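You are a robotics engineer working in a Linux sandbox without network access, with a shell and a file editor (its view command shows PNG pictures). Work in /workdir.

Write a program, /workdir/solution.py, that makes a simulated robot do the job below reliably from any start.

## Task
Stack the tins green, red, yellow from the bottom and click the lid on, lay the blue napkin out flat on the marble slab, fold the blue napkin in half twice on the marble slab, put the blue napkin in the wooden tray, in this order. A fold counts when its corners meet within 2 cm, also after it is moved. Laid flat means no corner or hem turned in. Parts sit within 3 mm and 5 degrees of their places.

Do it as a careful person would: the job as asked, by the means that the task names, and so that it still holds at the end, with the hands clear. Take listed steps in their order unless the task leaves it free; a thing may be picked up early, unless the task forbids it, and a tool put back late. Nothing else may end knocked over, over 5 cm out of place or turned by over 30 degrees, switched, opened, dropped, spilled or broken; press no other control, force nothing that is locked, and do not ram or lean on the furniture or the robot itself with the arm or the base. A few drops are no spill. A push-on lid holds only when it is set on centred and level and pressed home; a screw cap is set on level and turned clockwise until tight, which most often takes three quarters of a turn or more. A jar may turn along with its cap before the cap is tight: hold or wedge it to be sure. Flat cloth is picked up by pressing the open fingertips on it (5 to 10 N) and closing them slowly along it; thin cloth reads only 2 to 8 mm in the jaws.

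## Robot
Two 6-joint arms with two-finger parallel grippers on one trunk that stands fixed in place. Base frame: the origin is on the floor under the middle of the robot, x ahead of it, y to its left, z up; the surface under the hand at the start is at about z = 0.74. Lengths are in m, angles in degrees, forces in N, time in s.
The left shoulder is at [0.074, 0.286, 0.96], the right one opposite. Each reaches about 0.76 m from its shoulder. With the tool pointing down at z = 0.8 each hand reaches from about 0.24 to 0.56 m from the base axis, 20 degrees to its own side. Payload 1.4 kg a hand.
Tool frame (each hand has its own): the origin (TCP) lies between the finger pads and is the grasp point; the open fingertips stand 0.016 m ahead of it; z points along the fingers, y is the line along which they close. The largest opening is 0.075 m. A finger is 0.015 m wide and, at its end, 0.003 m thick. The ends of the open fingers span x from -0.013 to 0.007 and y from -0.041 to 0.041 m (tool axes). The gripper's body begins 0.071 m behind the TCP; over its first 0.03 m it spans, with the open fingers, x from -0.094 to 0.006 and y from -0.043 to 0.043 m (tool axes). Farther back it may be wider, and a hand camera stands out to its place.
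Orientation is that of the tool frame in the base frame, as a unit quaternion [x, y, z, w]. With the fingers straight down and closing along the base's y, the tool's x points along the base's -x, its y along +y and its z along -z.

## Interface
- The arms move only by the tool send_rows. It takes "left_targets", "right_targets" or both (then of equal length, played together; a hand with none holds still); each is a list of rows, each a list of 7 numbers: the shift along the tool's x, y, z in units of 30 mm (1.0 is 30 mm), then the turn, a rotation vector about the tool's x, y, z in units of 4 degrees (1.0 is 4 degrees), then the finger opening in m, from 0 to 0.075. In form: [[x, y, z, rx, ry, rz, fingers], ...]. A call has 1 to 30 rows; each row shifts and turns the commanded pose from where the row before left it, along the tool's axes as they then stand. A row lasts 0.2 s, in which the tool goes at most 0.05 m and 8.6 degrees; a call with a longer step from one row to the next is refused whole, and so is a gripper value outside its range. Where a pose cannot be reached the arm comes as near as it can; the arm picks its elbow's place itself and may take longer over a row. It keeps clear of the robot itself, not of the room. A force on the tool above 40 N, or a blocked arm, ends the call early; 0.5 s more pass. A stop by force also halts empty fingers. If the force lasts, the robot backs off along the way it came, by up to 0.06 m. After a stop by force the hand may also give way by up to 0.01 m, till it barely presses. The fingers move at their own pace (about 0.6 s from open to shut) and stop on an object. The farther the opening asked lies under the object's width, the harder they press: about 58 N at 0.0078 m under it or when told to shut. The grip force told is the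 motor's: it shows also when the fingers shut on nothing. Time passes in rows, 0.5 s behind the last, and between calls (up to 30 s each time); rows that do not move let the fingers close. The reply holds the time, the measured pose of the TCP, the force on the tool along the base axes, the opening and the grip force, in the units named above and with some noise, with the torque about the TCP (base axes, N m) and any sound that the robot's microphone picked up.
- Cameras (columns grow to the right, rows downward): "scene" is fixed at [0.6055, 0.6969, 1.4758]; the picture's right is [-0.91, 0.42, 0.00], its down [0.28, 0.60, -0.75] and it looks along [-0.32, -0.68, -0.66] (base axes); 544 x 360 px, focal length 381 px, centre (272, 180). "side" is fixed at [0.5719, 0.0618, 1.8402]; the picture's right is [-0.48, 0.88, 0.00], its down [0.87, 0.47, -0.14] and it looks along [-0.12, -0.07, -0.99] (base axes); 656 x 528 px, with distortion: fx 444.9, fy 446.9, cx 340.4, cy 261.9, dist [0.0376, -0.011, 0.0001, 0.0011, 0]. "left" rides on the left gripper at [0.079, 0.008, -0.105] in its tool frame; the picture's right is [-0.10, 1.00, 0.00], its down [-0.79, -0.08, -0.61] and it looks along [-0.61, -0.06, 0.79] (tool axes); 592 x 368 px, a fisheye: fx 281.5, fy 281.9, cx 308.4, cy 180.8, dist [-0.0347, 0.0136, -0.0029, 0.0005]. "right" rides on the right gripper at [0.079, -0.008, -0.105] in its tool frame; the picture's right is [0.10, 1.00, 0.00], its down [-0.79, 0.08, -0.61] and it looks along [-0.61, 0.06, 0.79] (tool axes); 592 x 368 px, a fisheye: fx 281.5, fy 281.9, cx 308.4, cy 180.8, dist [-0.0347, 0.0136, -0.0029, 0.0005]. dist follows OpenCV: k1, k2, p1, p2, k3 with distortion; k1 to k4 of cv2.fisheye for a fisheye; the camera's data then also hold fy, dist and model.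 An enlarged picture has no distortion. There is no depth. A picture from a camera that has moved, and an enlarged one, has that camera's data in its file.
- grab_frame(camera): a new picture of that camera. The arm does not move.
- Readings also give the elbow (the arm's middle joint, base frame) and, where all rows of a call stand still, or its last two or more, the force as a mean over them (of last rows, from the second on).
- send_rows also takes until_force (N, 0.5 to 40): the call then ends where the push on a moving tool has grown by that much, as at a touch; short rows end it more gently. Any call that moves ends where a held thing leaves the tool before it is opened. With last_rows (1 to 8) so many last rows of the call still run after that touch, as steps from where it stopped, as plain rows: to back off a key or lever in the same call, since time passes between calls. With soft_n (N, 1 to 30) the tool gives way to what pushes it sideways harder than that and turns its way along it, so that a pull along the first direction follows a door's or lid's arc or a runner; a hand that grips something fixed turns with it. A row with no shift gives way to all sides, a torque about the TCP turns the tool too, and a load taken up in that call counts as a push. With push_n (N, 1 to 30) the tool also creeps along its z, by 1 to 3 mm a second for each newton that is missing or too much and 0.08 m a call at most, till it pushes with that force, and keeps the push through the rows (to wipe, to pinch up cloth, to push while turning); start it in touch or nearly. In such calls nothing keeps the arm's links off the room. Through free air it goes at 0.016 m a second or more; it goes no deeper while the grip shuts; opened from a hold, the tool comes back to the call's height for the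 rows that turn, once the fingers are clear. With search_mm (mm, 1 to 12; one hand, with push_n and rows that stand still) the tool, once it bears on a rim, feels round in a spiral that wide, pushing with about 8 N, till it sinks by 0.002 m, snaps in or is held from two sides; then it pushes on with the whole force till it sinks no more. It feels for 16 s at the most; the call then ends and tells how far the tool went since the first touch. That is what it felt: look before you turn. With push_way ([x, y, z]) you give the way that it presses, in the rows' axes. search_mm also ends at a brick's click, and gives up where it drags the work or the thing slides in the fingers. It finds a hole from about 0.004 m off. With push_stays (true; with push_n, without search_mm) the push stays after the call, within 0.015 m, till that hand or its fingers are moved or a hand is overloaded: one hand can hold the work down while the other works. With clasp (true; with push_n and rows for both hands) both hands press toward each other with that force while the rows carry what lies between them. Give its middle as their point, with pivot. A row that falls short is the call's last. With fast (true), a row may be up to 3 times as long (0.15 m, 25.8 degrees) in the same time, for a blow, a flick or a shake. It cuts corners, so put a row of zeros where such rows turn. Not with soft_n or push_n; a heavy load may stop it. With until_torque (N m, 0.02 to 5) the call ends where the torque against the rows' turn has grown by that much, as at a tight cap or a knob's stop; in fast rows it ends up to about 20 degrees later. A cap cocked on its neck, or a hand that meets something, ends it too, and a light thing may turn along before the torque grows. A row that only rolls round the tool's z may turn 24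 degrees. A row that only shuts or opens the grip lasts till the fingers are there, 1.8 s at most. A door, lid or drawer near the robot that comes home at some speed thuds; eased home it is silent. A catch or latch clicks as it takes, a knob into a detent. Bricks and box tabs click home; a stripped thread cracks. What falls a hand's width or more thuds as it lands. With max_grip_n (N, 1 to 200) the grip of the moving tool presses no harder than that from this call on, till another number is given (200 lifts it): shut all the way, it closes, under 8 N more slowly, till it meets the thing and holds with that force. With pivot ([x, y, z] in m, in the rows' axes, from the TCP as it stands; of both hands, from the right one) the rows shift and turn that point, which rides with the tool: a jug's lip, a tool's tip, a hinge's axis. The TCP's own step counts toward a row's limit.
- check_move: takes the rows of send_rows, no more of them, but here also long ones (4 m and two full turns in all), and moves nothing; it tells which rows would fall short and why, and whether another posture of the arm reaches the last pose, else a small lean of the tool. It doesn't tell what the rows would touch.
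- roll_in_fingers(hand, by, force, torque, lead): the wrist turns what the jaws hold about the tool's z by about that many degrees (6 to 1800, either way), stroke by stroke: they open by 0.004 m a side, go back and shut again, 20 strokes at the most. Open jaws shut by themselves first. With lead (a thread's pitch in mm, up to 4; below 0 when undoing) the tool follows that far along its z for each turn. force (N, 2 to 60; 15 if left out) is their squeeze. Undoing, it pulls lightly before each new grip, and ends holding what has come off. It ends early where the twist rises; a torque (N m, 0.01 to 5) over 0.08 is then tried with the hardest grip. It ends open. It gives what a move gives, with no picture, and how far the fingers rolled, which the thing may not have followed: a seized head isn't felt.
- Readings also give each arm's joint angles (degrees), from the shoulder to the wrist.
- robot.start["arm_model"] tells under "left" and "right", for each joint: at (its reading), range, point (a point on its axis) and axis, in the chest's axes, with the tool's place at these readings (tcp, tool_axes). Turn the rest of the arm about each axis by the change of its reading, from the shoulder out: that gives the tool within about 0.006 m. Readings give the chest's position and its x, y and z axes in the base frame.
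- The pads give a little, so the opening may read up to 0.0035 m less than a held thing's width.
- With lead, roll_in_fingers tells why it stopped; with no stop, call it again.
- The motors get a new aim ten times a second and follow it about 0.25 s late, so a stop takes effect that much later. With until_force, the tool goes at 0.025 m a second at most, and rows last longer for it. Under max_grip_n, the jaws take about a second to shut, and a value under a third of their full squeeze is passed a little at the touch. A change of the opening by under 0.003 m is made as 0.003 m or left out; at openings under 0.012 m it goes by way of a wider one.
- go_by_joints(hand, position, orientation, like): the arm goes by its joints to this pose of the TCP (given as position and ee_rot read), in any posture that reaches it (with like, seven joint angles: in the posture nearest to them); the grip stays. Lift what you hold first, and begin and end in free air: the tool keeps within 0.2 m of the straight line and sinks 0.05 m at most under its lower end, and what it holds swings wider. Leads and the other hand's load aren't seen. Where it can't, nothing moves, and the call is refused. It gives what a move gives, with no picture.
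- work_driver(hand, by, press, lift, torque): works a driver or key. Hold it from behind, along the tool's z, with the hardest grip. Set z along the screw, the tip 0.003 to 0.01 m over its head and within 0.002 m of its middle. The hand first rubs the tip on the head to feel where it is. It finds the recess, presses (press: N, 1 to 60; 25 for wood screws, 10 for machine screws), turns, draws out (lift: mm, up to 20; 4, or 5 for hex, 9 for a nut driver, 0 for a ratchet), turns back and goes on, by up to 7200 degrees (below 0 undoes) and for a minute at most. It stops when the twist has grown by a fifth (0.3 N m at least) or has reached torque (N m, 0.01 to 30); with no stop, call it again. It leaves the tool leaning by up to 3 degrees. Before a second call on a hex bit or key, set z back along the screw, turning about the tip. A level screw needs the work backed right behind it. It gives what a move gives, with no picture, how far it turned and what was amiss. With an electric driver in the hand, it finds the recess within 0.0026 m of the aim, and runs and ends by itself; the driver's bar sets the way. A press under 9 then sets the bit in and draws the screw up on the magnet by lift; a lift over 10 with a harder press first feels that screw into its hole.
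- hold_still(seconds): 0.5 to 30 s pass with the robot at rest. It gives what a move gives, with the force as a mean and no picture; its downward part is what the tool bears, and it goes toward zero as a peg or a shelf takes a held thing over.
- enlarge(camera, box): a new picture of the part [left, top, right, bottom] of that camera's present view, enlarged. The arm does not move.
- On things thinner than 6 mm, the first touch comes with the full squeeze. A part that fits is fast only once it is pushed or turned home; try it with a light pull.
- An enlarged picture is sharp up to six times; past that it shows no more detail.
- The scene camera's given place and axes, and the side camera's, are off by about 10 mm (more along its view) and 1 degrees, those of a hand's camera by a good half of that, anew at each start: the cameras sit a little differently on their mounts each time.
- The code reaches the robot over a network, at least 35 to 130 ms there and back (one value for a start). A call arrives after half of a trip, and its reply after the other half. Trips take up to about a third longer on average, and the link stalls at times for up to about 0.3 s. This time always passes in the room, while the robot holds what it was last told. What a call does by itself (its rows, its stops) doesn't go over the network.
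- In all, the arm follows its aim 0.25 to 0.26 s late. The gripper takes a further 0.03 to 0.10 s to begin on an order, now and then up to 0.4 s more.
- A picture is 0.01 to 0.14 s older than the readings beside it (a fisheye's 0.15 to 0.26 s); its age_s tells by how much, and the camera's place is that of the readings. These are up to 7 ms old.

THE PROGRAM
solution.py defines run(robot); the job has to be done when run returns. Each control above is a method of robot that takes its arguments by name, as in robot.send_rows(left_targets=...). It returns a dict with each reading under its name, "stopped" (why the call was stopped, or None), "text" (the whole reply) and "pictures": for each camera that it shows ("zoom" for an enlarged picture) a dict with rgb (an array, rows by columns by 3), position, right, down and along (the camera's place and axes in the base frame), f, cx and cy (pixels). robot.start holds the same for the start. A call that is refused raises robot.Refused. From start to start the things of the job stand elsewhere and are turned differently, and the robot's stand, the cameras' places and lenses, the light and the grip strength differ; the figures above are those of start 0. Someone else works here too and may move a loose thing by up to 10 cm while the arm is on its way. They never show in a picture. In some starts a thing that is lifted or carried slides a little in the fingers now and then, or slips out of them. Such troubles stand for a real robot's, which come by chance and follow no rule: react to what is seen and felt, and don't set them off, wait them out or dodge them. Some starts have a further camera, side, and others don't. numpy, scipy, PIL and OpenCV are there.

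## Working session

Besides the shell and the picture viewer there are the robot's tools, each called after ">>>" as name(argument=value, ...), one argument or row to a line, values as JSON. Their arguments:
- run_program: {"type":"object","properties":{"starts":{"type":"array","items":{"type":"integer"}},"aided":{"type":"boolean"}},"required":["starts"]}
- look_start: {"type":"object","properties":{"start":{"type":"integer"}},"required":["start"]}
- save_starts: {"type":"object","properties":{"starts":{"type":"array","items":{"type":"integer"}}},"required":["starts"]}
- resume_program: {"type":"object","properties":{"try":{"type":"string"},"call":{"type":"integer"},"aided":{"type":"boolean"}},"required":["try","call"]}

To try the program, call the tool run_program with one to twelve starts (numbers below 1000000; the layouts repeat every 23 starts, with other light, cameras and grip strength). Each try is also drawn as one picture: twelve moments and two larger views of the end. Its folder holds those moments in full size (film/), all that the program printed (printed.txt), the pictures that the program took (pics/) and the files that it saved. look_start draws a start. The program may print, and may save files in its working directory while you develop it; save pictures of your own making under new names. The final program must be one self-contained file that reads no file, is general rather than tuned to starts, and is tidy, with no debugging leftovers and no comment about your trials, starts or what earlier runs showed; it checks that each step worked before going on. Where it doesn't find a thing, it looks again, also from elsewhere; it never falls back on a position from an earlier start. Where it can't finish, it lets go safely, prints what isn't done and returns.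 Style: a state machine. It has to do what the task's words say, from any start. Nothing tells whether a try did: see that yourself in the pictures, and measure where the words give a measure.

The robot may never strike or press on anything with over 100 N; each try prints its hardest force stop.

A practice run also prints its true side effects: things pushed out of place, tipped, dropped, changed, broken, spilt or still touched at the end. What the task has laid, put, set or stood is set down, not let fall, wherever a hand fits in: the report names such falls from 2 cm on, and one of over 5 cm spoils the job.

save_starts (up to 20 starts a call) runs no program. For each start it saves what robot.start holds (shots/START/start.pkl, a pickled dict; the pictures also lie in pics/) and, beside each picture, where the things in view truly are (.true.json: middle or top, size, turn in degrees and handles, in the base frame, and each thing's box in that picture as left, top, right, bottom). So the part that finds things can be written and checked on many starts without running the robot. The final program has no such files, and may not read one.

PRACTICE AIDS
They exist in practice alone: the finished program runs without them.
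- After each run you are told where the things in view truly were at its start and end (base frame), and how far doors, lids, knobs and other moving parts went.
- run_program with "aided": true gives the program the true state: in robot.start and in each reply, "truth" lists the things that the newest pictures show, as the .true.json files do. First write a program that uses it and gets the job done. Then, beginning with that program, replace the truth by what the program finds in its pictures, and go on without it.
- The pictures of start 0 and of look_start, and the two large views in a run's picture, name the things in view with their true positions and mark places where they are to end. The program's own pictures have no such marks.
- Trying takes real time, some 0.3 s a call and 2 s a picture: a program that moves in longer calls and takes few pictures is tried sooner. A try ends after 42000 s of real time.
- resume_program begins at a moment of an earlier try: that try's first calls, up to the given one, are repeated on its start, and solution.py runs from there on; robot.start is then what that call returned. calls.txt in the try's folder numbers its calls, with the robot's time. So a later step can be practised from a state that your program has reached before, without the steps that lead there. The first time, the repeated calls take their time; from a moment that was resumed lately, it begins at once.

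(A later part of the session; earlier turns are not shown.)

```bash
cd /workdir && cat src/f_job.py && cat exp/common.py && cat exp/k.py && cat exp/full.py && cat dev/x.sh
```

```text
# ---------------------------------------------------------------- the job

class Job:
    """The state machine: each state is a method that returns the name of the next one."""

    AFTER_SETBACK = {"calibrate": "calibrate", "find_parts": "find_parts", "move_part": "find_parts"}
    PATIENCE = {"calibrate": 4, "find_parts": 10, "fold_once": 8, "finish": 3}
    REMEDIES = ("scrape", "sweep", "scrape", "sweep", "scrape")

    def __init__(self, robot):
        self.rig = Rig(robot)
        self.tiffin, self.napkin = Tiffin(self.rig), Napkin(self.rig)
        self.state, self.visits = "calibrate", collections.Counter()
        self.folds, self.layings, self.remedies = 0, 0, 0

    def calibrate(self):
        self.rig.locate_slab()
        self.rig.calibrate()
        return "find_parts"

    def find_parts(self):
        if self.tiffin.next is None:
            return "find_napkin"
        self.tiffin.survey()
        return "move_part"

    def move_part(self):
        self.tiffin.move_next()
        return "move_part" if self.tiffin.next else "find_napkin"

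    def find_napkin(self):
        self.napkin.search()
        return self.next_for_napkin()

    def next_for_napkin(self):
        """The state that follows from how the napkin lies; a fold only counts while the napkin keeps its shape."""
        napkin = self.napkin
        if self.folds == 2 and napkin.is_quartered():
            napkin.locate_tray()
            if napkin.is_in_tray():
                return "finish"
            return "tuck_in" if self.rig.tray.beyond(napkin.cloth.centre) < -0.055 else "line_up"
        if self.folds == 1 and napkin.is_halved():
            return "fold_twice" if napkin.lies_at(napkin.lane) else "centre"
        self.folds = 0
        if napkin.is_flat():
            return "fold_once" if napkin.lies_at(self.rig.slab.centre) else "centre"
        if napkin.is_nearly_flat() and self.remedies < len(self.REMEDIES):
            self.remedies += 1
            return self.REMEDIES[self.remedies - 1]
        if napkin.shows_near_hem() and self.layings < 2:
            return "lay_flat"
        return "draw_out" if self.rig.right.distance(napkin.cloth.outline).min() < 0.62 else "fetch"

    def fetch(self):
        self.napkin.fetch()
        return "find_napkin"

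    def draw_out(self):
        self.layings, self.remedies = 0, 0
        self.napkin.draw_out()
        return "stretch"

    def stretch(self):
        self.napkin.stretch()
        return self.next_for_napkin()

    def lay_flat(self):
        self.layings, self.remedies = self.layings + 1, 0
        self.napkin.lay_flat()
        return self.next_for_napkin()

    def scrape(self):
        self.napkin.scrape()
        return self.next_for_napkin()

    def sweep(self):
        self.napkin.sweep()
        return self.next_for_napkin()

    def centre(self):
        self.napkin.slide_to(self.napkin.lane if self.folds else self.rig.slab.centre, self.rig.slab)
        return self.next_for_napkin()

    def fold_once(self):
        self.folds = 1 if self.napkin.fold_once() <= FOLD_TOLERANCE else 0
        return self.next_for_napkin()

    def fold_twice(self):
        self.folds = 2 if self.napkin.fold_twice() <= FOLD_TOLERANCE else 0
        return self.next_for_napkin()

    def line_up(self):
        if self.rig.slab.beyond(self.napkin.cloth.centre) < -0.04:
            self.napkin.line_up()
        return "put_away" if self.napkin.is_quartered() else "find_napkin"

    def put_away(self):
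        self.napkin.put_away()
        return self.next_for_napkin()

    def tuck_in(self):
        self.napkin.slide_to(self.rig.tray.centre, self.rig.tray, 10)
        return self.next_for_napkin()

    def finish(self):
        for arm in self.rig.arms:
            self.rig.rest(arm)
        return "done"

    def step(self):
        """Runs one state; after a setback the hands put down what they hold, and the robot looks again."""
        try:
            self.state = getattr(self, self.state)()
        except (Setback, self.rig.robot.Refused) as setback:
            self.report(setback)
            self.state = self.AFTER_SETBACK.get(self.state, "find_napkin")
            with contextlib.suppress(Setback, self.rig.robot.Refused):
                self.tiffin.put_back()
                self.napkin.put_down()

    def report(self, setback):
        print(f"Setback in {self.state}: {setback}")

    def left_to_do(self):
        stacking = ["click the lid on" if name == "lid" else f"stack the {name} tin" for name in PARTS[len(self.tiffin.stack):]]
        folding = ["lay the napkin flat and fold it", "fold the napkin a second time", "put the napkin in the tray"]
        return stacking + folding[self.folds:]

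    def run(self):
        while self.state != "done" and self.visits[self.state] < self.PATIENCE.get(self.state, 30):
            self.visits[self.state] += 1
            self.step()
        if self.state == "done":
            print("The job is done.")
            return
        with contextlib.suppress(Setback, self.rig.robot.Refused):
            self.finish()
        print("Not done: " + "; ".join(self.left_to_do()) + ".")


def run(robot):
    Job(robot).run()
mm=lambda x:(np.array(x)*1e3).round().astype(int).tolist()
def runno(): return int(os.getcwd().split('/runs/')[1][:3])
def truec(rig):
    sl=rig.slab; return sl.centre+(np.array(tru('blue napkin')['own_corners'])-SPY.truth['marble slab']['top'])@yawed(sl.yaw).T
def spread4(tag=''):
    if 'blue napkin' not in SPY.truth: return
    c=np.array(tru('blue napkin')['own_corners']); d=cdist(c,c)[np.triu_indices(4,1)]; log('SPREAD',tag,mm(d[d<0.15]),mm(c-[0,0,0.75]),'top',mm(tru('blue napkin')['top_z']-0.75))
MOMENTS={}
def moment(run,ck,call=None):
    for l in open(f'/workdir/runs/{run}/calls.txt'):
        if l.split()[0]==str(call or ck): MOMENTS[float(l.split()[1])]=(run,ck,call or ck)
def moment2(run,ck,run2,call):
    for l in open(f'/workdir/runs/{run2}/calls.txt'):
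        if l.split()[0]==str(call): MOMENTS[float(l.split()[1])]=(run,ck,call)
def auto(f):
    global run
    def run(robot):
        k=min(MOMENTS,key=lambda k:abs(k-robot.start['time'])); job=quick(robot,*MOMENTS[k]); log('FROM',MOMENTS[k]); job.__dict__.setdefault('leeway',1.0)
        try: f(job,job.rig,job.napkin)
        except Exception: log(traceback.format_exc())
        log('END')
STOP=(); ONCE=True
def main(job):
    while job.state!='done' and job.visits[job.state]<30 and job.state not in STOP:
        s=job.state; job.visits[s]+=1; job.step()
        if s in('fold_once','fold_twice','put_away'):
            fixed('scene',job.napkin.cloth.centre,0.14 if s=='fold_once' else 0.1,s); spread4(s)
            if ONCE and (s=='put_away' and job.state!='find_napkin' or not job.folds and job.state!='find_napkin'): break
def onward(job,rig,n): job.state='find_napkin'; main(job)
def relc(rig,tag,ref=2):
    c=truec(rig); d=cdist(c,c).max(); log('REL',tag,mm(c-at_height(c[ref],rig.slab.centre[2])),'max3',mm(d),'max2',mm(cdist(c[:,:2],c[:,:2]).max()),'ref',mm(c[ref,:2]),'top',mm(tru('blue napkin')['top_z']-0.75))
_rel=ClothHands.release
def _rel2(h,arms): arms=list(arms); log('  release at',[round(a.opening*1e3,1) for a in arms]); _rel(h,arms)
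ClothHands.release=_rel2
def rec(tag,rig,**k):
    if 'blue napkin' in SPY.truth: pickle.dump(dict(tag=tag,n=SPY.n,true=truec(rig),top=tru('blue napkin')['top_z'],tips={a.name:a.pose for a in rig.arms},jaws={a.name:a.opening for a in rig.arms},**k),open('rec.pkl','ab'))
def _around(name):
    f=getattr(Napkin,name)
    def g(n):
        rec('before '+name,n.rig,est=n.cloth.corners); r=f(n); rec('after '+name,n.rig,est=n.cloth.corners,box=n.cloth.box,r=r); log('  RESULT',name,r and round(r*1e3)); return r
    setattr(Napkin,name,g)
for _n in('fold_once','fold_twice','line_up','put_away'): _around(_n)
_wrap(Napkin,'worst_flaw',lambda n,r:log('  flaw',mm(r[0]-n.cloth.centre)[:2],r[1].round(1)[:2],mm(r[2])))
_wrap(ClothHands,'pinch',lambda h,*a:rec('pinched',h.rig))
_wrap(Swatch,'find',lambda s,r,views,guess,legs,*a:rec('find',JOB[0].rig,guess=guess,legs=legs,tints=s.tints,found=r,est=JOB[0].napkin.cloth.corners))
_wrap(Napkin,'put_away',lambda n,r:n.find_corner(n.swatches[2],1))
moment('140_start15',329)
def f(job,rig,n):
    r=runno(); h=n.hands; c=n.cloth.corners; mid=c.mean(0); al=unit(c[2:].sum(0)-c[:2].sum(0)); a=rig.left; W=0.075
    top=lambda:mm(tru('blue napkin')['top_z']-0.75)
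    def lens():
        t=truec(rig); return mm([norm(t[1]-t[2]),norm(t[0]-t[3])])
    for k,off in ((0,0),(3,4),(-3,-4),(1,8),(-4,2),(4,-2),(-1,6),(2,0),(-2,10)):
        t=truec(rig); mid=mid+((t.mean(0)-mid)@al)*al
        p=mid+(k*0.019375+off/1000)*al; l0=lens()
        h.touch({a:Bite.astride(p,al,W)},10); z=a.tip[2]; pressed=a.aim
        if r==150:
            shut=np.r_[np.linspace(0,0.65,7)[1:],1]; rig.send({a:[a.aim]*7},{a:(1-shut)*W}); o=[a.opening]; l1=lens(); t1=top()
            if a.opening>0.004:
                up=a.solve(shifted(a.pose,0.002*UP))[0]; rig.send({a:[up]*4},{a:[0,0,0.02,0.02]}); rig.set_jaws({a:0.0}); o+=[a.opening]
        else:
            rig.send({a:[a.aim]*6},{a:np.linspace(W,0.022,7)[1:]}); o=[a.opening]; l1=lens(); t1=top()
            up=a.solve(shifted(a.pose,0.003*UP))[0]; rig.send({a:[up]*2}); rig.set_jaws({a:0.0}); o+=[a.opening]
        log('NOTE',k,off,(np.array(o)*1e3).round(1),'len',l0,l1,lens(),'top',t1,top(),'dz',mm(a.tip[2]-z))
        rig.send({a:[pressed]*8},{a:np.r_[0,0,np.linspace(0.02,W,6)]}); rig.swing({a:a.solve(shifted(a.pose,0.02*UP))[0]})
    rig.rest(a); fixed('scene',mid,0.15)
auto(f)
FOLD_TOLERANCE=np.inf; LIMIT=2000
#!/bin/bash
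cd /workdir; dev/mkexp.sh src/*.py dev/hooks.py dev/jobhooks.py dev/clothhooks.py "$@"
```

```bash
cd /workdir && cat src/c_rig.py
```

```text
# ---------------------------------------------------------------- the arms

# Balls that wrap the hand: x, y, z from the shut fingertips, the share of the opening that adds to y, and the radius.
HAND_BALLS = np.array([[x, side * y, z, side / 2, radius]
                       for x, y, z, radius in [(-0.003, 0.001, -0.012, 0.012), (-0.014, 0.003, -0.042, 0.021),
                                               (-0.015, 0.008, -0.078, 0.025), (-0.07, 0.008, -0.078, 0.025)]
                       for side in (-1, 1)] + [[0.083, 0, -0.128, 0, 0.025], [-0.044, 0, -0.11, 0, 0.05]])
ARM_RADII = np.r_[HAND_BALLS[:, 4], 0.045, 0.045, 0.05, 0.045, 0.045, 0.055, 0.045, 0.045, 0.055]
NO_ARM = np.zeros((len(ARM_RADII), 3))
OPEN_FINGERTIPS = np.array([[0.0064, -0.039, -0.001], [0.0064, 0.039, -0.001]])
FINGER_SHAPE = np.array([[0.009, -0.002, 0.002], [0.009, 0.006, 0.002], [-0.008, -0.002, 0.002],
                         [-0.06, -0.002, -0.085], [0.004, -0.002, -0.085], [0.004, 0.03, -0.085]])
PALM_SHAPE = np.array(list(itertools.product((-0.094, 0.008), (-0.046, 0.046), (-0.08, -0.117))))


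def arms_apart(balls, others):
    squares = np.sum(balls ** 2, -1)[..., None] + np.sum(others ** 2, -1)[..., None, :] - 2 * balls @ np.swapaxes(others, -1, -2)
    return (np.sqrt(np.abs(squares)) - ARM_RADII[:, None] - ARM_RADII).min((-1, -2))


class Arm:
    """One arm: its readings, what it was last told, and how its true pose differs from the read one."""

    # Spreads of the calibrated errors: joint zeros, sag per N m, the camera's mount and the arm's.
    SPREAD = np.r_[np.radians([0.6, 0.6, 0.6, 3, 2.5, 3]), np.radians([0.01, 0.04, 0.04, 0.3, 0.3, 0.3]),
                   [0.008] * 3, np.radians([0.5] * 3), [0.004] * 3, np.radians([0.3, 1.0, 0.1])]
    SAG = np.radians([0, 0.14, 0, 0.35, 0.7, 0])
    PLAY = np.radians(0.12)

    def __init__(self, name, start):
        self.name = name
        chest = pose(np.array(start["chest axes"]).T, start["chest position"])
        self.chain = Chain(start["arm_model"][name], chest)
        self.lens = View(start["pictures"][name])
        self.mount = inverse(self.chain.tool) @ self.lens.frame
        self.errors = np.zeros(len(self.SPREAD))
        self.play = np.zeros(6)
        self.balance = np.ones(3, np.float32)
        self.read(start)
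        self.aim = self.angles
        self.jaw = self.opening

    def read(self, reply):
        axes = Rotation.from_quat(reply[self.name + "_ee_rot"]).as_matrix()
        self.angles = self.chain.solve(pose(axes, reply[self.name + "_position"] + TIP_AHEAD * axes[:, 2]))[0]
        self.opening = float(np.clip(reply[self.name + "_opening"], 0, JAW_OPEN))
        self.squeeze = reply[self.name + "_finger_force"]
        self.force = np.array(reply.get(self.name + "_mean force", reply[self.name + "_wrist_force"]))

    def _bend(self, angles, errors):
        """True minus read joint angles."""
        hand = self.chain.forward(angles) @ np.array([-0.04, 0, -0.12, 1])
        return errors[:6] + (self.SAG + errors[6:12]) * self.chain.torques(angles, hand[..., :3], -10 * UP)

    def _stand(self, errors):
        """How the whole arm is displaced; the readings are about right in the home posture."""
        home = self.chain.forward(self.chain.home + self._bend(self.chain.home, errors))
        return shifted(small_pose(errors[18:]), self.chain.tool[:3, 3]) @ pose(np.eye(3), -home[:3, 3])

    def true_pose(self, angles, errors=None, play=None):
        errors = self.errors if errors is None else errors
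        bent = angles + self._bend(angles, errors) + (self.play if play is None else play)
        return self._stand(errors) @ self.chain.forward(bent)

    def camera_in_hand(self, errors=None):
        errors = self.errors if errors is None else errors
        return self.mount @ small_pose(errors[12:18])

    def solve(self, target):
        """The joint readings at which the hand truly has a pose, and the degrees of room there."""
        angles, room = self.chain.solve(inverse(self._stand(self.errors)) @ target)
        angles = angles - self._bend(angles, self.errors) - self.play
        return angles, np.minimum(self.chain.solve(self.chain.forward(angles))[1], room + 2)

    @property
    def pose(self):
        return self.true_pose(self.angles)

    @property
    def tip(self):
        return self.pose[:3, 3]

    def shifted_aims(self, shifts):
        return self.solve(shifted(self.true_pose(self.aim), shifts))[0]

    def rows(self, track, openings):
        """The rows for send_rows that lead through a list of joint aims."""
        poses = self.chain.forward(track) @ pose(np.eye(3), -TIP_AHEAD * UP)
        steps = inverse(poses[:-1]) @ poses[1:]
        return np.c_[steps[:, :3, 3] / 0.03, np.degrees(rotvec_of(steps[:, :3, :3])) / 4, np.broadcast_to(openings, len(steps))]

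    def outward(self, point):
        return bearing(point - self.chain.foot)

    def distance(self, point):
        return norm(level(point - self.chain.foot))

    def balls(self, angles, opening=None):
        """The middles of balls with ARM_RADII that wrap the arm, from the fingertips to the shoulder."""
        points, axes = self.chain.joints(angles)
        shoulder, elbow, knuckle, wrist = np.moveaxis(points[..., 1:5, :], -2, 0)
        motor = wrist - 0.06 * self.chain.signs[4] * axes[..., 4, :]
        limbs = np.stack([motor, wrist, *np.linspace(knuckle, elbow, 4), *np.linspace(elbow, shoulder, 4)[1:]], -2)
        hand = HAND_BALLS[:, :3] + HAND_BALLS[:, 3:4] * [0, self.opening if opening is None else opening, 0]
        return np.concatenate([apply(self.true_pose(angles), hand), limbs], -2)


class Rig:
    """Both arms with their cameras, and what they have to keep clear of."""

    def __init__(self, robot):
        self.robot = robot
        self.arms = self.left, self.right = [Arm(name, robot.start) for name in HANDS]
        self.slab, self.tray = None, None
        self.posts = {"mast": (2 * UP, 0.04)}
        self.sounds = ""
        self.random = np.random.default_rng(0)

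    def other(self, arm):
        return self.right if arm is self.left else self.left

    def nearer(self, point):
        return min(self.arms, key=lambda arm: arm.distance(point))

    @property
    def table(self):
        return TABLE_HEIGHT if self.slab is None else self.slab.centre[2] - SLAB_THICKNESS

    def on_surface(self, points):
        heights = SLAB_THICKNESS * (self.slab.beyond(level(points)) < 0)
        if self.tray is not None:
            beyond = self.tray.beyond(level(points))
            heights = np.select([beyond < -TRAY_WALL, beyond < 0], [TRAY_FLOOR, TRAY_HEIGHT], heights)
        return at_height(points, self.table + heights)

    # ------------------------------------------------------------ keeping clear

    def clearance(self, arm, angles, opening=JAW_OPEN, ignore=(), other_balls=None):
        """The least distance of the arm from the table, the robot and the upright things in posts."""
        balls, other = arm.balls(angles, opening), self.other(arm)
        others = other.balls(other.angles) if other_balls is None else other_balls
        hand, both_radii = slice(len(HAND_BALLS)), ARM_RADII[:, None] + ARM_RADII
        past_trunk = np.where(LEFT, np.abs(balls), balls) - np.abs(arm.chain.foot) - [0.11, 0.12, -0.05]
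        gaps = [(balls[..., 4:, 2] - ARM_RADII[4:]).min(-1) - self.table - TRAY_HEIGHT + 0.004,
                arms_apart(balls, others),
                (norm(balls[..., hand, None, :] - balls[..., None, -3:, :]) - both_radii[hand, -3:]).min((-1, -2)) - 0.015,
                (norm(np.maximum(past_trunk, 0)) - ARM_RADII)[..., :-3].min(-1)]
        for name, (top, radius) in self.posts.items():
            if name not in ignore:
                beside, above = norm(level(balls - top)) - radius, balls[..., 2] - top[2]
                gaps.append((np.hypot(np.maximum(beside, 0), np.maximum(above, 0)) - ARM_RADII).min(-1))
        return np.min(gaps, axis=0)

    def strain(self, arm, targets, opening, ignore=(), other_balls=None):
        """A cost for poses: small in easy reach, infinite out of reach or too close to something."""
        angles, room = arm.solve(targets)
        clear = self.clearance(arm, angles, opening, ignore, other_balls)
        cost = np.maximum(12 - room, 0) / 12 + np.maximum(0.025 - clear, 0) / 0.025
        return np.where((room > 2) & (clear > 0.004), cost, np.inf)

    @staticmethod
    def cheapest_route(arm, options, costs, start):
        """Picks one pose from each row of options so that costs and joint travel are least; returns poses and cost."""
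        totals, previous, choices = np.zeros(1), arm.solve(start)[0][None], []
        for angles, cost in zip(arm.solve(options)[0], costs):
            ways = totals + 10 * cdist(angles, previous, "sqeuclidean")
            totals, previous = ways.min(1) + cost, angles
            choices.append(ways.argmin(1))
        picks = [totals.argmin()]
        for choice in choices[:0:-1]:
            picks.insert(0, choice[picks[0]])
        return options[np.arange(len(options)), picks], totals.min()

    # ------------------------------------------------------------ moving

    def note(self, reply):
        for arm in self.arms:
            arm.read(reply)
        self.sounds += " ".join(line for line in reply["text"].splitlines() if line.startswith("heard"))

    def wait(self, seconds=0.5):
        self.note(self.robot.hold_still(seconds=seconds))

    def send(self, tracks, jaws=None):
        """Plays one list of joint aims per arm, a row each; a step that is too long for a row is halved."""
        tracks = {arm: np.array([arm.aim, *track]) for arm, track in tracks.items()}
        rows = {arm: arm.rows(track, (jaws or {}).get(arm, arm.jaw)) for arm, track in tracks.items()}
        too_long = np.any([(norm(steps[:, :3]) > 1.63) | (norm(steps[:, 3:6]) > 2.1) for steps in rows.values()], axis=0)
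        if too_long.any():
            long = np.flatnonzero(too_long)
            return self.send({arm: np.insert(track[1:], long, (track[long] + track[long + 1]) / 2, 0) for arm, track in tracks.items()},
                             {arm: np.repeat(steps[:, 6], 1 + too_long) for arm, steps in rows.items()})
        for first in range(0, len(too_long), 30):
            reply = self.robot.send_rows(**{arm.name + "_targets": rows[arm][first:first + 30].tolist() for arm in rows})
            self.note(reply)
            for arm, track in tracks.items():
                arm.aim, arm.jaw = track[:first + 31][-1], rows[arm][:first + 30][-1, 6]
            if reply["stopped"] or "out of reach" in reply["text"]:
                for arm in tracks:
                    arm.aim = arm.angles
                raise Setback(f"the arm was stopped: {reply['stopped'] or 'out of reach'}")

    def swing(self, goals, pace=0.045):
        """Moves arms straight in joint space."""
        count = 1
        while True:
            tracks = {arm: np.linspace(arm.aim, goal, count + 1) for arm, goal in goals.items()}
            steps = [gap(arm.chain.forward(track[:-1]), arm.chain.forward(track[1:])) for arm, track in tracks.items()]
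            excess = max(max(way.max() / pace, angle.max() / 8) for way, angle in steps)
            if excess <= 1:
                return self.send({arm: track[1:] for arm, track in tracks.items()})
            count = int(np.ceil(count * excess))

    def follow(self, routes, pace=0.03):
        """Moves hands together along straight lines through lists of poses; pace is in metres a row."""
        routes = {arm: np.array([arm.true_pose(arm.aim), *route]) for arm, route in routes.items()}
        needs = [np.maximum(way / pace, angle / 7) for way, angle in (gap(r[:-1], r[1:]) for r in routes.values())]
        counts = np.maximum(np.ceil(np.max(needs, axis=0)), 1).astype(int)
        tracks = {}
        for arm, route in routes.items():
            poses = np.concatenate([blend(a, b, np.arange(1, n + 1) / n) for a, b, n in zip(route, route[1:], counts)])
            angles, room = arm.solve(poses)
            if room.min() < -12:
                raise Setback(f"the {arm.name} arm cannot follow its way")
            tracks[arm] = np.clip(angles, *arm.chain.limits.T)
        self.send(tracks)

    def go(self, arm, target, pace=0.03):
        self.follow({arm: [target]}, pace)

    def travel(self, arm, target, opening=JAW_OPEN):
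        """Takes an empty hand to a pose, by a detour if something is in the way."""
        goal, widest = arm.solve(target)[0], max(opening, arm.opening)
        arm.jaw = opening
        need = min(0.025, self.clearance(arm, np.array([arm.angles, goal]), widest).min() - 0.003)
        if self.clearance(arm, np.linspace(arm.angles, goal, 25), widest).min() < need:
            middle = (arm.angles + goal) / 2
            vias = middle + self.random.normal(size=(200, 6)) * np.linspace(0.1, 0.6, 200)[:, None]
            vias, room = arm.chain.solve(arm.chain.forward(vias))
            vias = vias[room > 3]
            ways = np.concatenate([np.linspace(arm.angles, vias, 14), np.linspace(vias, goal, 14)])
            clear = self.clearance(arm, ways, widest).min(0)
            if clear.max() < min(need, 0.003):
                raise Setback(f"no free way for the {arm.name} arm")
            self.swing({arm: vias[np.argmax(np.minimum(clear, need) - 0.002 * norm(vias - middle))]})
        self.swing({arm: goal})

    def settle(self, targets, within=0.001, tries=8):
        """Nudges the aims until the joints' friction and sag no longer keep the hands off their poses."""
        for _ in range(tries):
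            aims = {}
            for arm, target in targets.items():
                way, angle = gap(arm.pose, target)
                if way > within or angle > 1.0:
                    aims[arm] = arm.aim + np.clip(arm.solve(target)[0] - arm.angles, -0.03, 0.03)
            if not aims:
                break
            self.swing(aims)

    def press(self, forces, rows=2, air=0.0):
        """Goes through a gap of air, then shifts the aims so that the soft joints add these forces at the fingertips."""
        tracks = {}
        for arm, force in forces.items():
            touch = arm.shifted_aims(air * unit(force))
            tracks[arm] = np.linspace(touch, touch + arm.chain.torques(arm.angles, arm.tip, force) / JOINT_STIFFNESS, rows + 1)
        self.send(tracks)

    def set_jaws(self, openings):
        self.send({arm: [arm.aim] for arm in openings}, openings)

    def rest_pose(self, arm):
        side = np.sign(arm.chain.foot[1])
        return hand_pose(at_height(arm.chain.foot + 0.27 * heading(0.7 * side), 1.03), 0.7 * side, 0.4)

    def rest(self, arm):
        if gap(arm.pose, self.rest_pose(arm))[0] > 0.03:
            self.travel(arm, self.rest_pose(arm))

    # ------------------------------------------------------------ looking

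    def sight(self, arm, poses, points):
        """Which points the camera would see, past its open fingers and the other arm, from hand poses."""
        cameras = poses @ arm.camera_in_hand()
        local = apply(inverse(cameras), points)
        across, down = np.moveaxis(local[..., :2] / np.maximum(local[..., 2:], 1e-3), -1, 0)
        past_fingers = (down < -0.16 + 0.7 * np.clip(np.abs(across) - 0.35, 0, 0.6)) | ((np.abs(across) < 0.18) & (down < 0.2))
        other = self.other(arm)
        eyes = cameras[..., None, :3, 3]
        balls = other.balls(other.angles) - eyes
        rays = unit(points - eyes)
        along = np.maximum(rays @ np.swapaxes(balls, -1, -2), 0)
        past_arm = (norm(balls)[..., None, :] ** 2 - along ** 2 > ARM_RADII ** 2)[..., 2:].all(-1)
        return past_fingers & past_arm & (np.abs(across) < 1.0) & (down > -1.05)

    def lookouts(self, arm, middle, heights, count=6000):
        """Reachable, clear hand poses around a point, and their joint angles."""
        random = self.random.uniform
        swing = arm.outward(middle) + random(-0.7, 0.7, count)
        tips = at_height(arm.chain.foot + random(0.15, 0.62, (count, 1)) * heading(swing), self.table + random(*heights, count))
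        poses = hand_pose(tips, swing + random(-1.8, 1.8, count), random(0, 0.9, count), swing + random(-1.2, 1.2, count))
        poses = poses[(arm.chain.solve(poses)[1] > 7) & (tips[:, 0] > 0.24) & (np.abs(swing) < 1.2)]
        angles = arm.solve(poses)[0]
        clear = self.clearance(arm, angles) > 0.03
        return poses[clear], angles[clear]

    def go_look(self, arm, points, steepness=1.0, away_from=None):
        """Takes an open hand to where its camera sees the points at about that sine of slope, and returns the view."""
        poses, angles = self.lookouts(arm, points.mean(0), (0.14, 0.45))
        eyes = (poses @ arm.camera_in_hand())[:, :3, 3]
        score = (4 * self.sight(arm, poses, points).mean(1) - 2 * np.abs(unit(eyes[:, None] - points)[..., 2] - steepness).mean(1)
                 - 0.05 * np.abs(angles - arm.angles).max(1))
        if away_from is not None:
            score += 3 * np.minimum(norm(eyes - away_from), 0.2)
        best = np.argsort(-score)[:30]
        direct = self.clearance(arm, np.linspace(arm.angles, angles[best], 12)[2:]).min(0) > 0.025
        for choice in best[np.argsort(-score[best] - 0.3 * direct)][::10]:
            with contextlib.suppress(Setback):
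                self.travel(arm, poses[choice])
                return self.look(arm, points)
        raise Setback(f"the {arm.name} arm cannot get to where it would see")

    def snapshot(self, arm, points):
        """An enlarged picture from a hand's camera that takes in the points, with the robot masked out."""
        self.wait()
        lens = arm.lens
        lens.frame = arm.pose @ arm.camera_in_hand()
        pixels = np.clip(lens.project(points), [60, 0], lens.size - [60, 0])
        low = np.minimum(pixels.min(0), lens.size - 100)
        box = np.r_[low, np.maximum(pixels.max(0), low + [100, 40])]
        view = View(self.robot.enlarge(camera=arm.name, box=[int(v) for v in box])["pictures"]["zoom"], arm.balance)
        view.frame = lens.frame
        view.cover(apply(arm.pose, PALM_SHAPE))
        for side in (-1, 1):
            view.cover(apply(arm.pose, (FINGER_SHAPE + [0, arm.opening / 2, 0]) * [1, side, 1]))
        other = self.other(arm)
        for middle, radius in zip(other.balls(other.angles), ARM_RADII):
            view.cover(middle + ring(0, radius) @ turn_onto(UP, middle - view.eye).T)
        return view

    def register(self, arm, view, spread, doubts):
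        """Corrects a view's pose, and the arm's play with it, by the slab's edges; returns those edges."""
        def camera(play):
            return arm.true_pose(arm.angles, play=play) @ arm.camera_in_hand()

        for doubt in doubts:
            edges = slab_edges(view, self.slab, doubt)
            arm.play = least_squares(lambda play: np.r_[edge_misfit(camera(play), edges, self.slab), play / spread],
                                     np.zeros(6), loss="soft_l1", x_scale=0.01).x
            view.frame = camera(arm.play)
        return edges

    def look(self, arm, points):
        arm.play = np.zeros(6)
        view = self.snapshot(arm, points)
        self.register(arm, view, Arm.PLAY, [0.02])
        return view

    # ------------------------------------------------------------ calibrating

    def locate_slab(self):
        """Finds the slab roughly, from the hands' present places or else from others."""
        for swing in (None, 0.0, -0.6, 0.6):
            if swing is not None:
                self.swing({arm: arm.solve(hand_pose(at_height(arm.chain.foot + 0.27 * heading(swing), 1.0), swing, 0.25))[0]
                            for arm in self.arms})
            cameras = HANDS + ("scene",)
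            views = [View(self.robot.grab_frame(camera=name)["pictures"][name]) for name in cameras]
            score, slab = max((find_slab(view) for view in views), key=lambda found: found[0])
            if score > 0.45:
                self.slab = slab
                return
        raise Setback("the marble slab is not in sight")

    def measure_fingertips(self, arm):
        """Holds the open fingers in front of the slab and returns the rays to their tips."""
        poses, angles = self.lookouts(arm, self.slab.centre, (0.12, 0.2))
        eyes = (poses @ arm.camera_in_hand())[:, None, :3, 3]
        rays = unit(apply(poses, OPEN_FINGERTIPS) - eyes)
        behind = eyes + rays * (self.slab.centre[2] - eyes[..., 2:]) / np.minimum(rays[..., 2:], -0.01)
        order = np.argsort(self.slab.beyond(behind).max(1) + 0.02 * np.abs(angles - arm.angles).max(1))
        for choice in order[:40:10]:
            self.travel(arm, poses[choice])
            tips = apply(arm.pose, OPEN_FINGERTIPS)
            view = self.snapshot(arm, apply(arm.pose, ring(0, 0.058)))
            rays = find_fingertips(view, view.project(tips))
            if rays is not None:
                return rays
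        raise Setback(f"the {arm.name} fingertips cannot be made out")

    def sight_slab(self, arm, count=10):
        """Views the slab from postures that differ much; returns joint angles, view and edge rays for each."""
        outline = self.slab.outline(8)
        poses, angles = self.lookouts(arm, self.slab.centre, (0.12, 0.35))
        seen = self.sight(arm, poses, outline).mean(1)
        good = seen >= min(0.6, np.percentile(seen, 90))
        poses, angles, chosen = poses[good], angles[good], [seen[good].argmax()]
        weights = np.array([2, 2, 1.5, 2, 2, 0.7])
        while len(chosen) < count:
            chosen.append(norm((angles[:, None] - angles[chosen]) * weights).min(1).argmax())
        sightings = []
        while chosen:
            nearest = min(chosen, key=lambda i: np.abs(angles[i] - arm.angles).max())
            chosen.remove(nearest)
            self.travel(arm, poses[nearest])
            view = self.snapshot(arm, Square(self.slab.centre, self.slab.yaw, SLAB_SIDE + 0.08).outline(4))
            edges = self.register(arm, view, 0.06, [0.13, 0.05, 0.012])
            arm.play = np.zeros(6)
            if len(set(edges[:, 0])) >= 3:
                sightings.append((arm.angles, view, edges))
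        if len(sightings) < 6:
            raise Setback(f"the {arm.name} camera saw too little of the slab")
        return list(zip(*sightings))

    def calibrate(self):
        """Fits both arms' errors and the slab's place to views of the slab and of the fingertips."""
        angles, views, edges, tips = {}, {}, {}, {}
        for arm in self.arms:
            self.rest(self.other(arm))
            angles[arm], views[arm], edges[arm] = self.sight_slab(arm)
            tips[arm] = self.measure_fingertips(arm)
        spread = np.r_[0.05, 0.05, 0.003, 0.1, Arm.SPREAD, Arm.SPREAD]

        def unpack(values):
            values = values * spread
            slab = Square(self.slab.centre + values[:3], self.slab.yaw + values[3], SLAB_SIDE)
            return slab, dict(zip(self.arms, values[4:].reshape(2, -1)))

        def cameras(arm, errors):
            return arm.true_pose(np.array(angles[arm]), errors[arm]) @ arm.camera_in_hand(errors[arm])

        def misfit(values):
            slab, errors = unpack(values)
            parts = [values]
            for arm in self.arms:
                rays = unit(apply(inverse(arm.camera_in_hand(errors[arm])), OPEN_FINGERTIPS))
                parts.append((rays - tips[arm]).ravel() / 0.002)
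                parts += [edge_misfit(camera, seen, slab) / 2 for camera, seen in zip(cameras(arm, errors), edges[arm])]
            return np.concatenate(parts)

        values = np.zeros(len(spread))
        for doubt in (0.015, 0.006, 0.004):
            values = least_squares(misfit, values, loss="soft_l1", max_nfev=25, ftol=1e-4).x
            slab, errors = unpack(values)
            for arm in self.arms:
                for view, camera in zip(views[arm], cameras(arm, errors)):
                    view.frame = camera
                edges[arm] = [slab_edges(view, slab, doubt) for view in views[arm]]
        if np.median(np.abs(misfit(values))) > 0.7 or min(sum(map(len, edges[arm])) for arm in self.arms) < 500:
            raise Setback("the views of the slab do not agree")
        self.slab = slab
        for arm in self.arms:
            arm.errors = errors[arm]
            arm.balance = arm.balance * white_balance(views[arm], slab)
```

```bash
cd /workdir && cat src/b3_napkin.py && sed -n 1,60p src/a_geometry.py && cat dev/hooks.py dev/jobhooks.py dev/clothhooks.py
```

```text
# ---------------------------------------------------------------- seeing the napkin and the tray

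def looks_like_tray(rgb):
    red, green, blue = np.moveaxis(rgb, -1, 0)
    return (green - blue < 0.49 * (red - blue)) & (red > 1.25 * blue) & (green > 0.42 * red) & (red > 40)


def find_tray(view, around):
    """The tray's place near a point, on that level, and how well a reddish square fits there."""
    plan = Plan(around, 0.3, 0.002)
    rgb = view.sample(plan.points)
    napkin = morph(blueness(rgb) > 0.16, cv2.MORPH_CLOSE, 8)
    votes = np.where(looks_like_tray(rgb) | napkin, 1.0 - 0.3 * napkin, -1.0 * (looks_like_wood(rgb) | looks_like_marble(rgb)))
    return best_square(plan, votes * view.shows(plan.points), TRAY_SIDE)


def blueness(rgb):
    return np.log((rgb[..., 2] + 12) / (rgb[..., 0] + 12))


def morph(mask, operation, radius):
    kernel = cv2.getStructuringElement(cv2.MORPH_ELLIPSE, (2 * radius + 1, 2 * radius + 1))
    return cv2.morphologyEx(mask.astype(np.uint8), operation, kernel) > 0


def weave_of(blue, mask):
    """The local direction of the check, as complex numbers with four times its bearing."""
    down, across = np.gradient(cv2.GaussianBlur(blue.astype(np.float32), (0, 0), 2))
    weights = np.hypot(down, across) * morph(mask, cv2.MORPH_ERODE, 4)
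    angles = 4 * np.arctan2(down, across)
    real, imaginary, total = (cv2.GaussianBlur(weights * part, (0, 0), 14) for part in (np.cos(angles), np.sin(angles), 1))
    return (real + 1j * imaginary) / (total + 1e-4)


def fit_line(points, start, end, doubt=0.02):
    """Shifts the ends of a stretch sideways, by about doubt at most, onto the line that most of the points follow."""
    along = unit(level(end - start))
    across = np.cross(UP, along)
    shares = (points - start) @ along / norm(level(end - start))
    shifts = consensus(np.c_[1 - shares, shares], (points - start) @ across, np.ones(len(points)), np.full(2, doubt), 0.003)
    return np.array([start, end]) + shifts[:, None] * across


def legs_of(corners):
    """For each corner of a four-sided figure, the directions of its sides: lengthwise, then across."""
    return unit(corners[[[1, 3], [0, 2], [3, 1], [2, 0]]] - corners[:, None])


class Cloth:
    """The napkin's silhouette on a plan with millimetre cells, pieced together from views."""

    def __init__(self, plan, views):
        self.plan, self.views = plan, views
        shown, blue, stripes = np.zeros((3, *plan.points.shape[:2]), bool)
        for view in views:
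            rgb, fresh = view.sample(plan.points), view.shows(plan.points) & ~shown
            tint = cv2.GaussianBlur(blueness(rgb), (0, 0), 1)
            blue |= morph(fresh & (tint > 0.16) & (rgb[..., 2] > rgb[..., 0] + 14), cv2.MORPH_OPEN, 1)
            stripes |= fresh & (tint > -0.115) & (rgb[..., 0] < view.glare)
            shown |= fresh
        stripes = morph(stripes & morph(blue, cv2.MORPH_DILATE, 9), cv2.MORPH_OPEN, 2)
        labels, _ = ndimage.label(ndimage.binary_fill_holes(morph(blue | stripes, cv2.MORPH_CLOSE, 9)))
        self.mask = mask = (labels > 0) & (labels == np.bincount(labels.ravel(), blue.ravel()).argmax())
        self.share = mask.sum() * (plan.cell / NAPKIN_SIDE) ** 2
        if self.share < 0.03:
            raise Setback("the napkin is not in sight")
        self.centre = plan.points[mask].mean(0)
        self.hidden = plan.points[morph(mask, cv2.MORPH_DILATE, 12) & ~shown][::40]
        columns, rows = cv2.findContours(mask.astype(np.uint8), cv2.RETR_EXTERNAL, cv2.CHAIN_APPROX_NONE)[0][0][::3, 0].T
        border, weave = plan.points[rows, columns], weave_of(blue, mask)[rows, columns]
        inward = unit(np.cross(np.roll(border, -6, 0) - np.roll(border, 6, 0), UP))
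        behind, ahead = (unit(level(np.roll(border, steps, 0) - border)) for steps in (12, -12))
        hemness, *leg_fits = (np.real(weave * np.exp(-4j * bearing(way))) for way in (inward, behind, ahead))
        cornerness = np.maximum(np.min(leg_fits, axis=0), 0) * np.cross(behind, ahead)[:, 2]
        in_view = morph(shown, cv2.MORPH_ERODE, 6)[rows, columns]
        if in_view.sum() < 20:
            raise Setback("the napkin's edge is not in sight")
        self.outline, self.inward, self.hemness, self.cornerness = (part[in_view] for part in (border, inward, hemness, cornerness))

    def near_hem(self):
        """The right and left end of the longest straight hem that faces the robot."""
        facing = (self.inward[:, 0] > 0.6) & (self.hemness > 0.2)
        if facing.sum() >= 20:
            points = self.outline[facing]
            start, end = fit_line(points, *(np.median(points, 0) + [[0, -0.15, 0], [0, 0.15, 0]]), 0.08)
            along = unit(end - start)
            places, offsets = np.array([along, np.cross(along, UP)]) @ (self.outline - start).T
            hem = places[facing & (np.abs(offsets) < 0.012) & (np.abs(self.inward @ along) < 0.4)]
            if len(hem) >= 20:
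                places = places[(np.abs(offsets) < 0.015) & (places > hem.min() - 0.025) & (places < hem.max() + 0.025)]
                return start + np.array([[places.min()], [places.max()]]) * along
        return np.array([self.centre, self.centre])

    def box(self):
        """The corners of the smallest rectangle round the outline: near right, far right, far left, near left."""
        box = self.plan.place(cv2.boxPoints(cv2.minAreaRect(self.plan.cells(self.outline).astype(np.float32))))
        return at_height(box[np.argsort(bearing(box - box.mean(0)))], self.centre[2])

    def corners(self):
        """The corners of the best four-sided figure, in the same order."""
        lines = []
        for start, end in zip(self.box, np.roll(self.box, -1, 0)):
            inward = np.cross(UP, unit(end - start))
            points = self.outline[(self.inward @ inward > 0.8) & ((self.outline - start) @ inward < 0.05)]
            lines.append(np.cross(*at_height(fit_line(points, start, end), 1.0)))
        crossings = np.cross(np.roll(lines, 1, 0), lines)
        crossings = at_height(crossings / crossings[:, 2:], self.centre[2])
        return np.array([self.sharpen(*corner) for corner in zip(crossings, legs_of(crossings))])

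    def sharpen(self, corner, legs):
        """Moves a corner to where the stretches of the outline next to it would meet."""
        for _ in range(2):
            places = ((self.outline - corner) @ np.linalg.pinv(legs)).T
            beside = (np.abs(places) < 0.015) & (np.abs(places[::-1] - 0.025) < 0.011)
            corner = corner + (np.array([np.median(np.r_[off[near], 0]) for off, near in zip(places, beside)]) + 0.0007) @ legs
        return corner

    def gaps(self, points):
        """How far points lie from the outline."""
        return cdist(points[:, :2], self.outline[:, :2]).min(1)


class Swatch:
    """The look of the napkin at one of its corners, by which that corner is found again."""

    def __init__(self, views, corner, legs):
        self.tints = self.sample(views, corner, legs, -15, 48)

    @staticmethod
    def sample(views, corner, legs, first, last):
        """The tints on a millimetre grid along a corner's legs."""
        points = corner + np.dstack(np.meshgrid(*[np.arange(first, last) / 1000] * 2)) @ legs
        tints = np.select([view.shows(points) for view in views], [blueness(view.sample(points)) for view in views])
        return cv2.GaussianBlur(np.clip(tints, -0.18, 0.3).astype(np.float32), (0, 0), 1.5)

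    def find(self, views, guess, legs, reach, margin):
        """The corner's place within reach (mm) of a guess, and how well it fits; margin (mm) is the bare ground round it."""
        area = self.sample(views, guess, legs, -margin - reach, 48 + reach)
        fits = cv2.matchTemplate(area, self.tints[15 - margin:, 15 - margin:], cv2.TM_CCOEFF_NORMED)
        _, fit, _, cell = cv2.minMaxLoc(fits)
        return guess + (np.array(cell) - reach) / 1000 @ legs, fit
"""Stacks and closes a tiffin, then spreads a napkin, folds it twice and puts it in the tray.

Everything is measured with the hand cameras. The marble slab serves as the target against
which the arms are calibrated, and as the reference in every later picture.
"""
import collections
import contextlib
import functools
import itertools
from dataclasses import dataclass

import cv2
import numpy as np
from scipy import ndimage
from scipy.optimize import least_squares
from scipy.spatial.distance import cdist
from scipy.spatial.transform import Rotation

HANDS = ("left", "right")
AHEAD, LEFT, UP = np.eye(3)
FINGERS_DOWN = np.diag([-1.0, 1.0, -1.0])

TABLE_HEIGHT = 0.74
SLAB_SIDE, SLAB_THICKNESS = 0.37, 0.01
MARBLE_TINT = np.array([1.06, 1.0, 0.87])

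# A tin is placed by the middle line of its bead, the lid by its outer edge.
RIM_RADIUS, RIM_HEIGHT, BEAD_RADIUS = 0.0428, 0.0445, 0.00175
LID_RADIUS, LID_HEIGHT, KNOB_HEIGHT = 0.045, 0.0065, 0.0215
TIN_PITCH, LID_PITCH = 0.04, 0.002
SCAN_STEP = 0.00025

NAPKIN_SIDE, FOLD_TOLERANCE = 0.31, 0.013
TRAY_SIDE, TRAY_WALL, TRAY_FLOOR, TRAY_HEIGHT = 0.215, 0.005, 0.005, 0.022

JAW_OPEN = 0.075
TIP_AHEAD = 0.016
JOINT_STIFFNESS = np.array([75.0, 75.0, 75.0, 10.0, 10.0, 10.0])


class Setback(Exception):
    """A step did not work out; the job may look again and retry."""


# ---------------------------------------------------------------- geometry

def norm(v):
    return np.linalg.norm(v, axis=-1)


def unit(v):
    v = np.asarray(v, float)
    return v / np.maximum(norm(v), 1e-12)[..., None]


def turn(rotvec):
    rotvec = np.array(rotvec, float)
    return Rotation.from_rotvec(rotvec.reshape(-1, 3)).as_matrix().reshape(rotvec.shape + (3,))




# ================================================================ DEV HOOKS
import pickle, time, os, traceback, copy
np.set_printoptions(precision=4, suppress=True, linewidth=180)
_lf = open('log.txt', 'a') if '/runs/' in os.getcwd() else None
class Spy:
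    def __init__(s, robot, n=0):
        s._r=robot; s.n=n; s.start=robot.start; s.Refused=robot.Refused; s.truth={}; s.t=robot.start.get('time',0); s.see(robot.start); s.t0=time.time(); print(time.strftime('%H:%M:%S'),file=_lf)
    def see(s,r):
        for t in r.get('truth') or []: s.truth[t['name']]=t
        s.t=r.get('time',s.t); s.last=r
    def __getattr__(s, name):
        f=getattr(s._r,name)
        def call(**k):
            s.n+=1; r=f(**k); s.see(r)
            extra=[l for l in r['text'].splitlines() if not l.startswith(('time','left_','right_','chest','taken','stops so far')) and 'f, cx' not in l and 'joints allow' not in l]
            if extra or r['stopped']: log('  REPLY',name,r['stopped'],extra,r.get('left_joint angles'),r.get('right_joint angles'))
            return r
        return call
SPY=None; SHOTS=[]
def log(*a): print(f'[{SPY.n} {SPY.t:.0f}s {time.time()-SPY.t0:.0f}r]' if SPY else '',*a,file=_lf,flush=True)
def keep(view,tag='',**k):
    v=copy.copy(view); v.rgb=view.rgb.clip(0,255).astype(np.uint8)
    os.makedirs('v',exist_ok=True); pickle.dump(dict(view=v.__dict__,tag=tag,n=SPY.n,truth=copy.deepcopy(SPY.truth),**k),open(f'v/{SPY.n:04d}.pkl','wb'))
def _wrap(cls,name,after):
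    f=getattr(cls,name)
    def g(self,*a,**k):
        r=f(self,*a,**k); after(self,r,*a,**k); return r
    setattr(cls,name,g)
_keep=lambda rig,v,arm,*a,**k: keep(v,arm.name,hand=arm.pose,opening=arm.opening,slab=rig.slab.__dict__)
_wrap(Rig,'snapshot',_keep); _wrap(Rig,'look',_keep)
_FIX={}
def fixed(cam,c,r,tag=''):
    if cam not in _FIX: _FIX[cam]=View(SPY.grab_frame(camera=cam)['pictures'][cam])
    v=_FIX[cam]; px=v.project(np.array(c)+r*np.r_[np.eye(3),-np.eye(3)])
    box=np.clip(np.r_[px.min(0),px.max(0)],0,np.r_[v.size,v.size]).round().astype(int).tolist()
    try: keep(View(SPY.enlarge(camera=cam,box=box)['pictures']['zoom']),cam+' '+str(tag))
    except SPY.Refused as e: log('refused',e)
def tru(n): return [t for k,t in SPY.truth.items() if n in k][0]
def rel(a,b):
    try: return ((np.array(tru(a)['centre'])-tru(b)['centre'])*1e3).round(1),tru(a)['tilt']
    except Exception: return ''
def _cg(t,v): h=t.held; log('  grip',t.load,(t.grip[:3,3]*1e3).round(1),'tilt',np.degrees(h[:2,2]).round(1),'open',t.carrier.opening)
_wrap(Tiffin,'check_grip',_cg)
_wrap(Tiffin,'plan',lambda t,r,n:log('PLAN',n,r[0].name,r[2]))
_wrap(Tiffin,'aim_at_stack',lambda t,r:log('  aimed',rel(t.load,t.stack[-1]),((t.held[:3,3]-t.places[t.stack[-1]])*1e3).round(1)))
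_wrap(Tiffin,'refind',lambda t,r,a,n:log('  refind',n,r[:3,3],np.degrees(r[:2,2]).round(1)))
Job.report=lambda j,e:log('SETBACK',j.state,repr(e),[f.name for f in traceback.extract_tb(e.__traceback__) if f.name!='g'][1:])
def checkpoint(job):
    r=job.rig.robot; job.rig.robot=None; os.makedirs('ck',exist_ok=True)
    class P(pickle.Pickler):
        def persistent_id(s,o): return o.__name__ if isinstance(o,type) and globals().get(o.__name__) is o and o.__module__==Job.__module__ else None
    with open(f'ck/{SPY.n:04d}.pkl','wb') as f: P(f).dump((job,SPY.truth))
    job.rig.robot=r
def restore(robot,run,n):
    global SPY
    class U(pickle.Unpickler):
        def persistent_load(s,name): return globals()[name]
    job,truth=U(open(f'/workdir/runs/{run}/ck/{n:04d}.pkl','rb')).load()
    SPY=job.rig.robot=Spy(robot,n); SPY.truth={**truth,**SPY.truth}
    return job
_wrap(Job,'step',lambda j,r:(log('STATE ->',j.state),checkpoint(j)))
RESUME=None
def main(job): job.run()
def run(robot):
    global SPY
    if RESUME: job=restore(robot,*RESUME)
    else: SPY=Spy(robot); job=Job(SPY)
    try: main(job)
    except Exception: log(traceback.format_exc())
    log('END')
def quick(robot,run,n,base=0):
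    job=restore(robot,run,n); SPY.n=base
    job.__dict__.setdefault('layings',1); job.__dict__.setdefault('remedies',0); job.napkin.__dict__.pop('lane',None); job.rig.__dict__.setdefault('tray',getattr(job.napkin,'tray',None)); job.folds=job.folds or 0; job.napkin.hands.misses=0; JOB[0]=job
    for a in job.rig.arms: a.read(robot.start); a.aim=a.angles; a.jaw=a.opening if a.opening>0.008 else 0.0
    return job
def nap(tag=''):
    t=tru('blue napkin'); c=np.array(t['own_corners']); log('NAP',tag,(c*1e3).round().astype(int).tolist(),'open',t['lies_open'],'top',t['top_z'],'jaws',[round(SPY.last[h+'_opening']*1e3,1) for h in HANDS if h+'_opening' in SPY.last]); return c
def desc(p): return f"yaw {np.degrees(bearing(-(turn_onto(p[:3, 2], -UP) @ p[:3, 0]))):.0f} z {p[:3,2].round(2)}"
def close_up(rig,arm,r=0.06): rig.snapshot(arm,ring(arm.tip,r))
def script(f,*ck):
    global run
    def run(robot):
        job=quick(robot,*ck)
        try: f(job,job.rig,ClothHands(job.rig))
        except Exception: log(traceback.format_exc())
        log('END')
LASTN={}
def _ci(c,r,plan,views): LASTN['views']=list(views)
_wrap(Cloth,'__init__',_ci)
def _dump():
    os.makedirs('n',exist_ok=True); pickle.dump(LASTN['d'],open(f"n/{LASTN['d']['n']:04d}.pkl",'wb'))
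def _obs(n,r,centre,*a):
    c=n.cloth; im=np.zeros(c.plan.points.shape,np.uint8)
    for v in LASTN['views'][::-1]:
        s=v.shows(c.plan.points); im[s]=v.sample(c.plan.points).clip(0,255)[s]
    t=SPY.truth.get('blue napkin'); sl=n.rig.slab; tc=None
    if t: tc=sl.centre+(np.array(t['own_corners'])-SPY.truth['marble slab']['top'])@yawed(sl.yaw).T
    who=[f.name for f in traceback.extract_stack() if f.name not in('g','_obs')][-1]
    LASTN['d']=dict(n=SPY.n,who=who,im=cv2.imencode('.png',im)[1],centre=c.plan.points.mean((0,1)),c=c.centre,outline=c.outline,hem=c.near_hem(),true=tc,open=t and t['lies_open'],bites=[],slab=sl.__dict__); _dump()
    log('  seen',who,len(LASTN['views']),'share',round(c.share,2),'hem',norm(np.diff(c.near_hem(),axis=0)).round(3),'open',t and t['lies_open'])
_wrap(Napkin,'observe',_obs)
_pinch=ClothHands.pinch
def _pn(h,bites,*a):
    if 'd' in LASTN: LASTN['d']['bites']+=[(b.edge,b.inward) for b in bites.values()]; _dump()
    try: _pinch(h,bites,*a)
    finally: log('  drawn',[(a.name,round(a.opening*1e3,1),mm(a.tip-b.middle),desc(a.pose)) for a,b in bites.items()])
ClothHands.pinch=_pn
FILM=False
_follow=Rig.follow
def _fo(rig,routes,pace=0.03):
    r=np.array(list(routes.values())[0])
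    if FILM and traceback.extract_stack()[-2].name=='carry' and r[:,2,3].max()>1.0:
        j=r[:,2,3].argmax()+1; _follow(rig,{a:q[:j] for a,q in routes.items()},pace)
        fixed('scene',np.mean([a.tip for a in routes],0)-0.16*UP,0.21,'hang'); routes={a:q[j:] for a,q in routes.items()}
    _follow(rig,routes,pace)
Rig.follow=_fo
Cloth.__getstate__=lambda c:{**c.__dict__,'views':[]}
Plan.__getstate__=lambda p:{**p.__dict__,'points':p.points.astype(np.float32)}
def _shape(j,r,*a):
    c=j.napkin.cloth
    try:
        co=c.corners; sides=np.roll(co,-1,0)-co; m=lambda x:(np.array(x)*1e3).round().astype(int).tolist()
        s=['sides',m(norm(sides)),'cg',m(c.gaps(co)),'eg',m(c.gaps((co+np.linspace(0.1,.9,12)[:,None,None]*sides).reshape(-1,3)).max())]
        if 'blue napkin' in SPY.truth: tc=np.array(tru('blue napkin')['own_corners']); s+=['true',m(norm(np.roll(tc,-1,0)-tc)),m(norm(tc[:2]-tc[2:])),tru('blue napkin')['lies_open']]
        log('  SHAPE',j.state,'->',r,*s)
        if j.folds and 'blue napkin' in SPY.truth: nap()
    except Exception as e: log('  SHAPE',e)
_wrap(Job,'next_for_napkin',_shape)
def _sw(s,r,views,guess,legs,reach,margin):
    e=''
    if 'blue napkin' in SPY.truth: c=truec(JOB[0].rig); d=c-r[0]; e=mm(d[norm(d)<0.06])
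    log('  swatch','top' if not margin else 'low','shift',mm(r[0]-guess)[:2],'fit',round(r[1],2),'true-found',e)
_wrap(Swatch,'find',_sw)
JOB=[None]
_step=Job.step
def _st(j): JOB[0]=j; _step(j)
Job.step=_st
LIMIT=2400
def _lim(j,r):
    if time.time()-SPY.t0>LIMIT and not j.folds: raise TimeoutError('dev limit')
_wrap(Job,'step',_lim)
```

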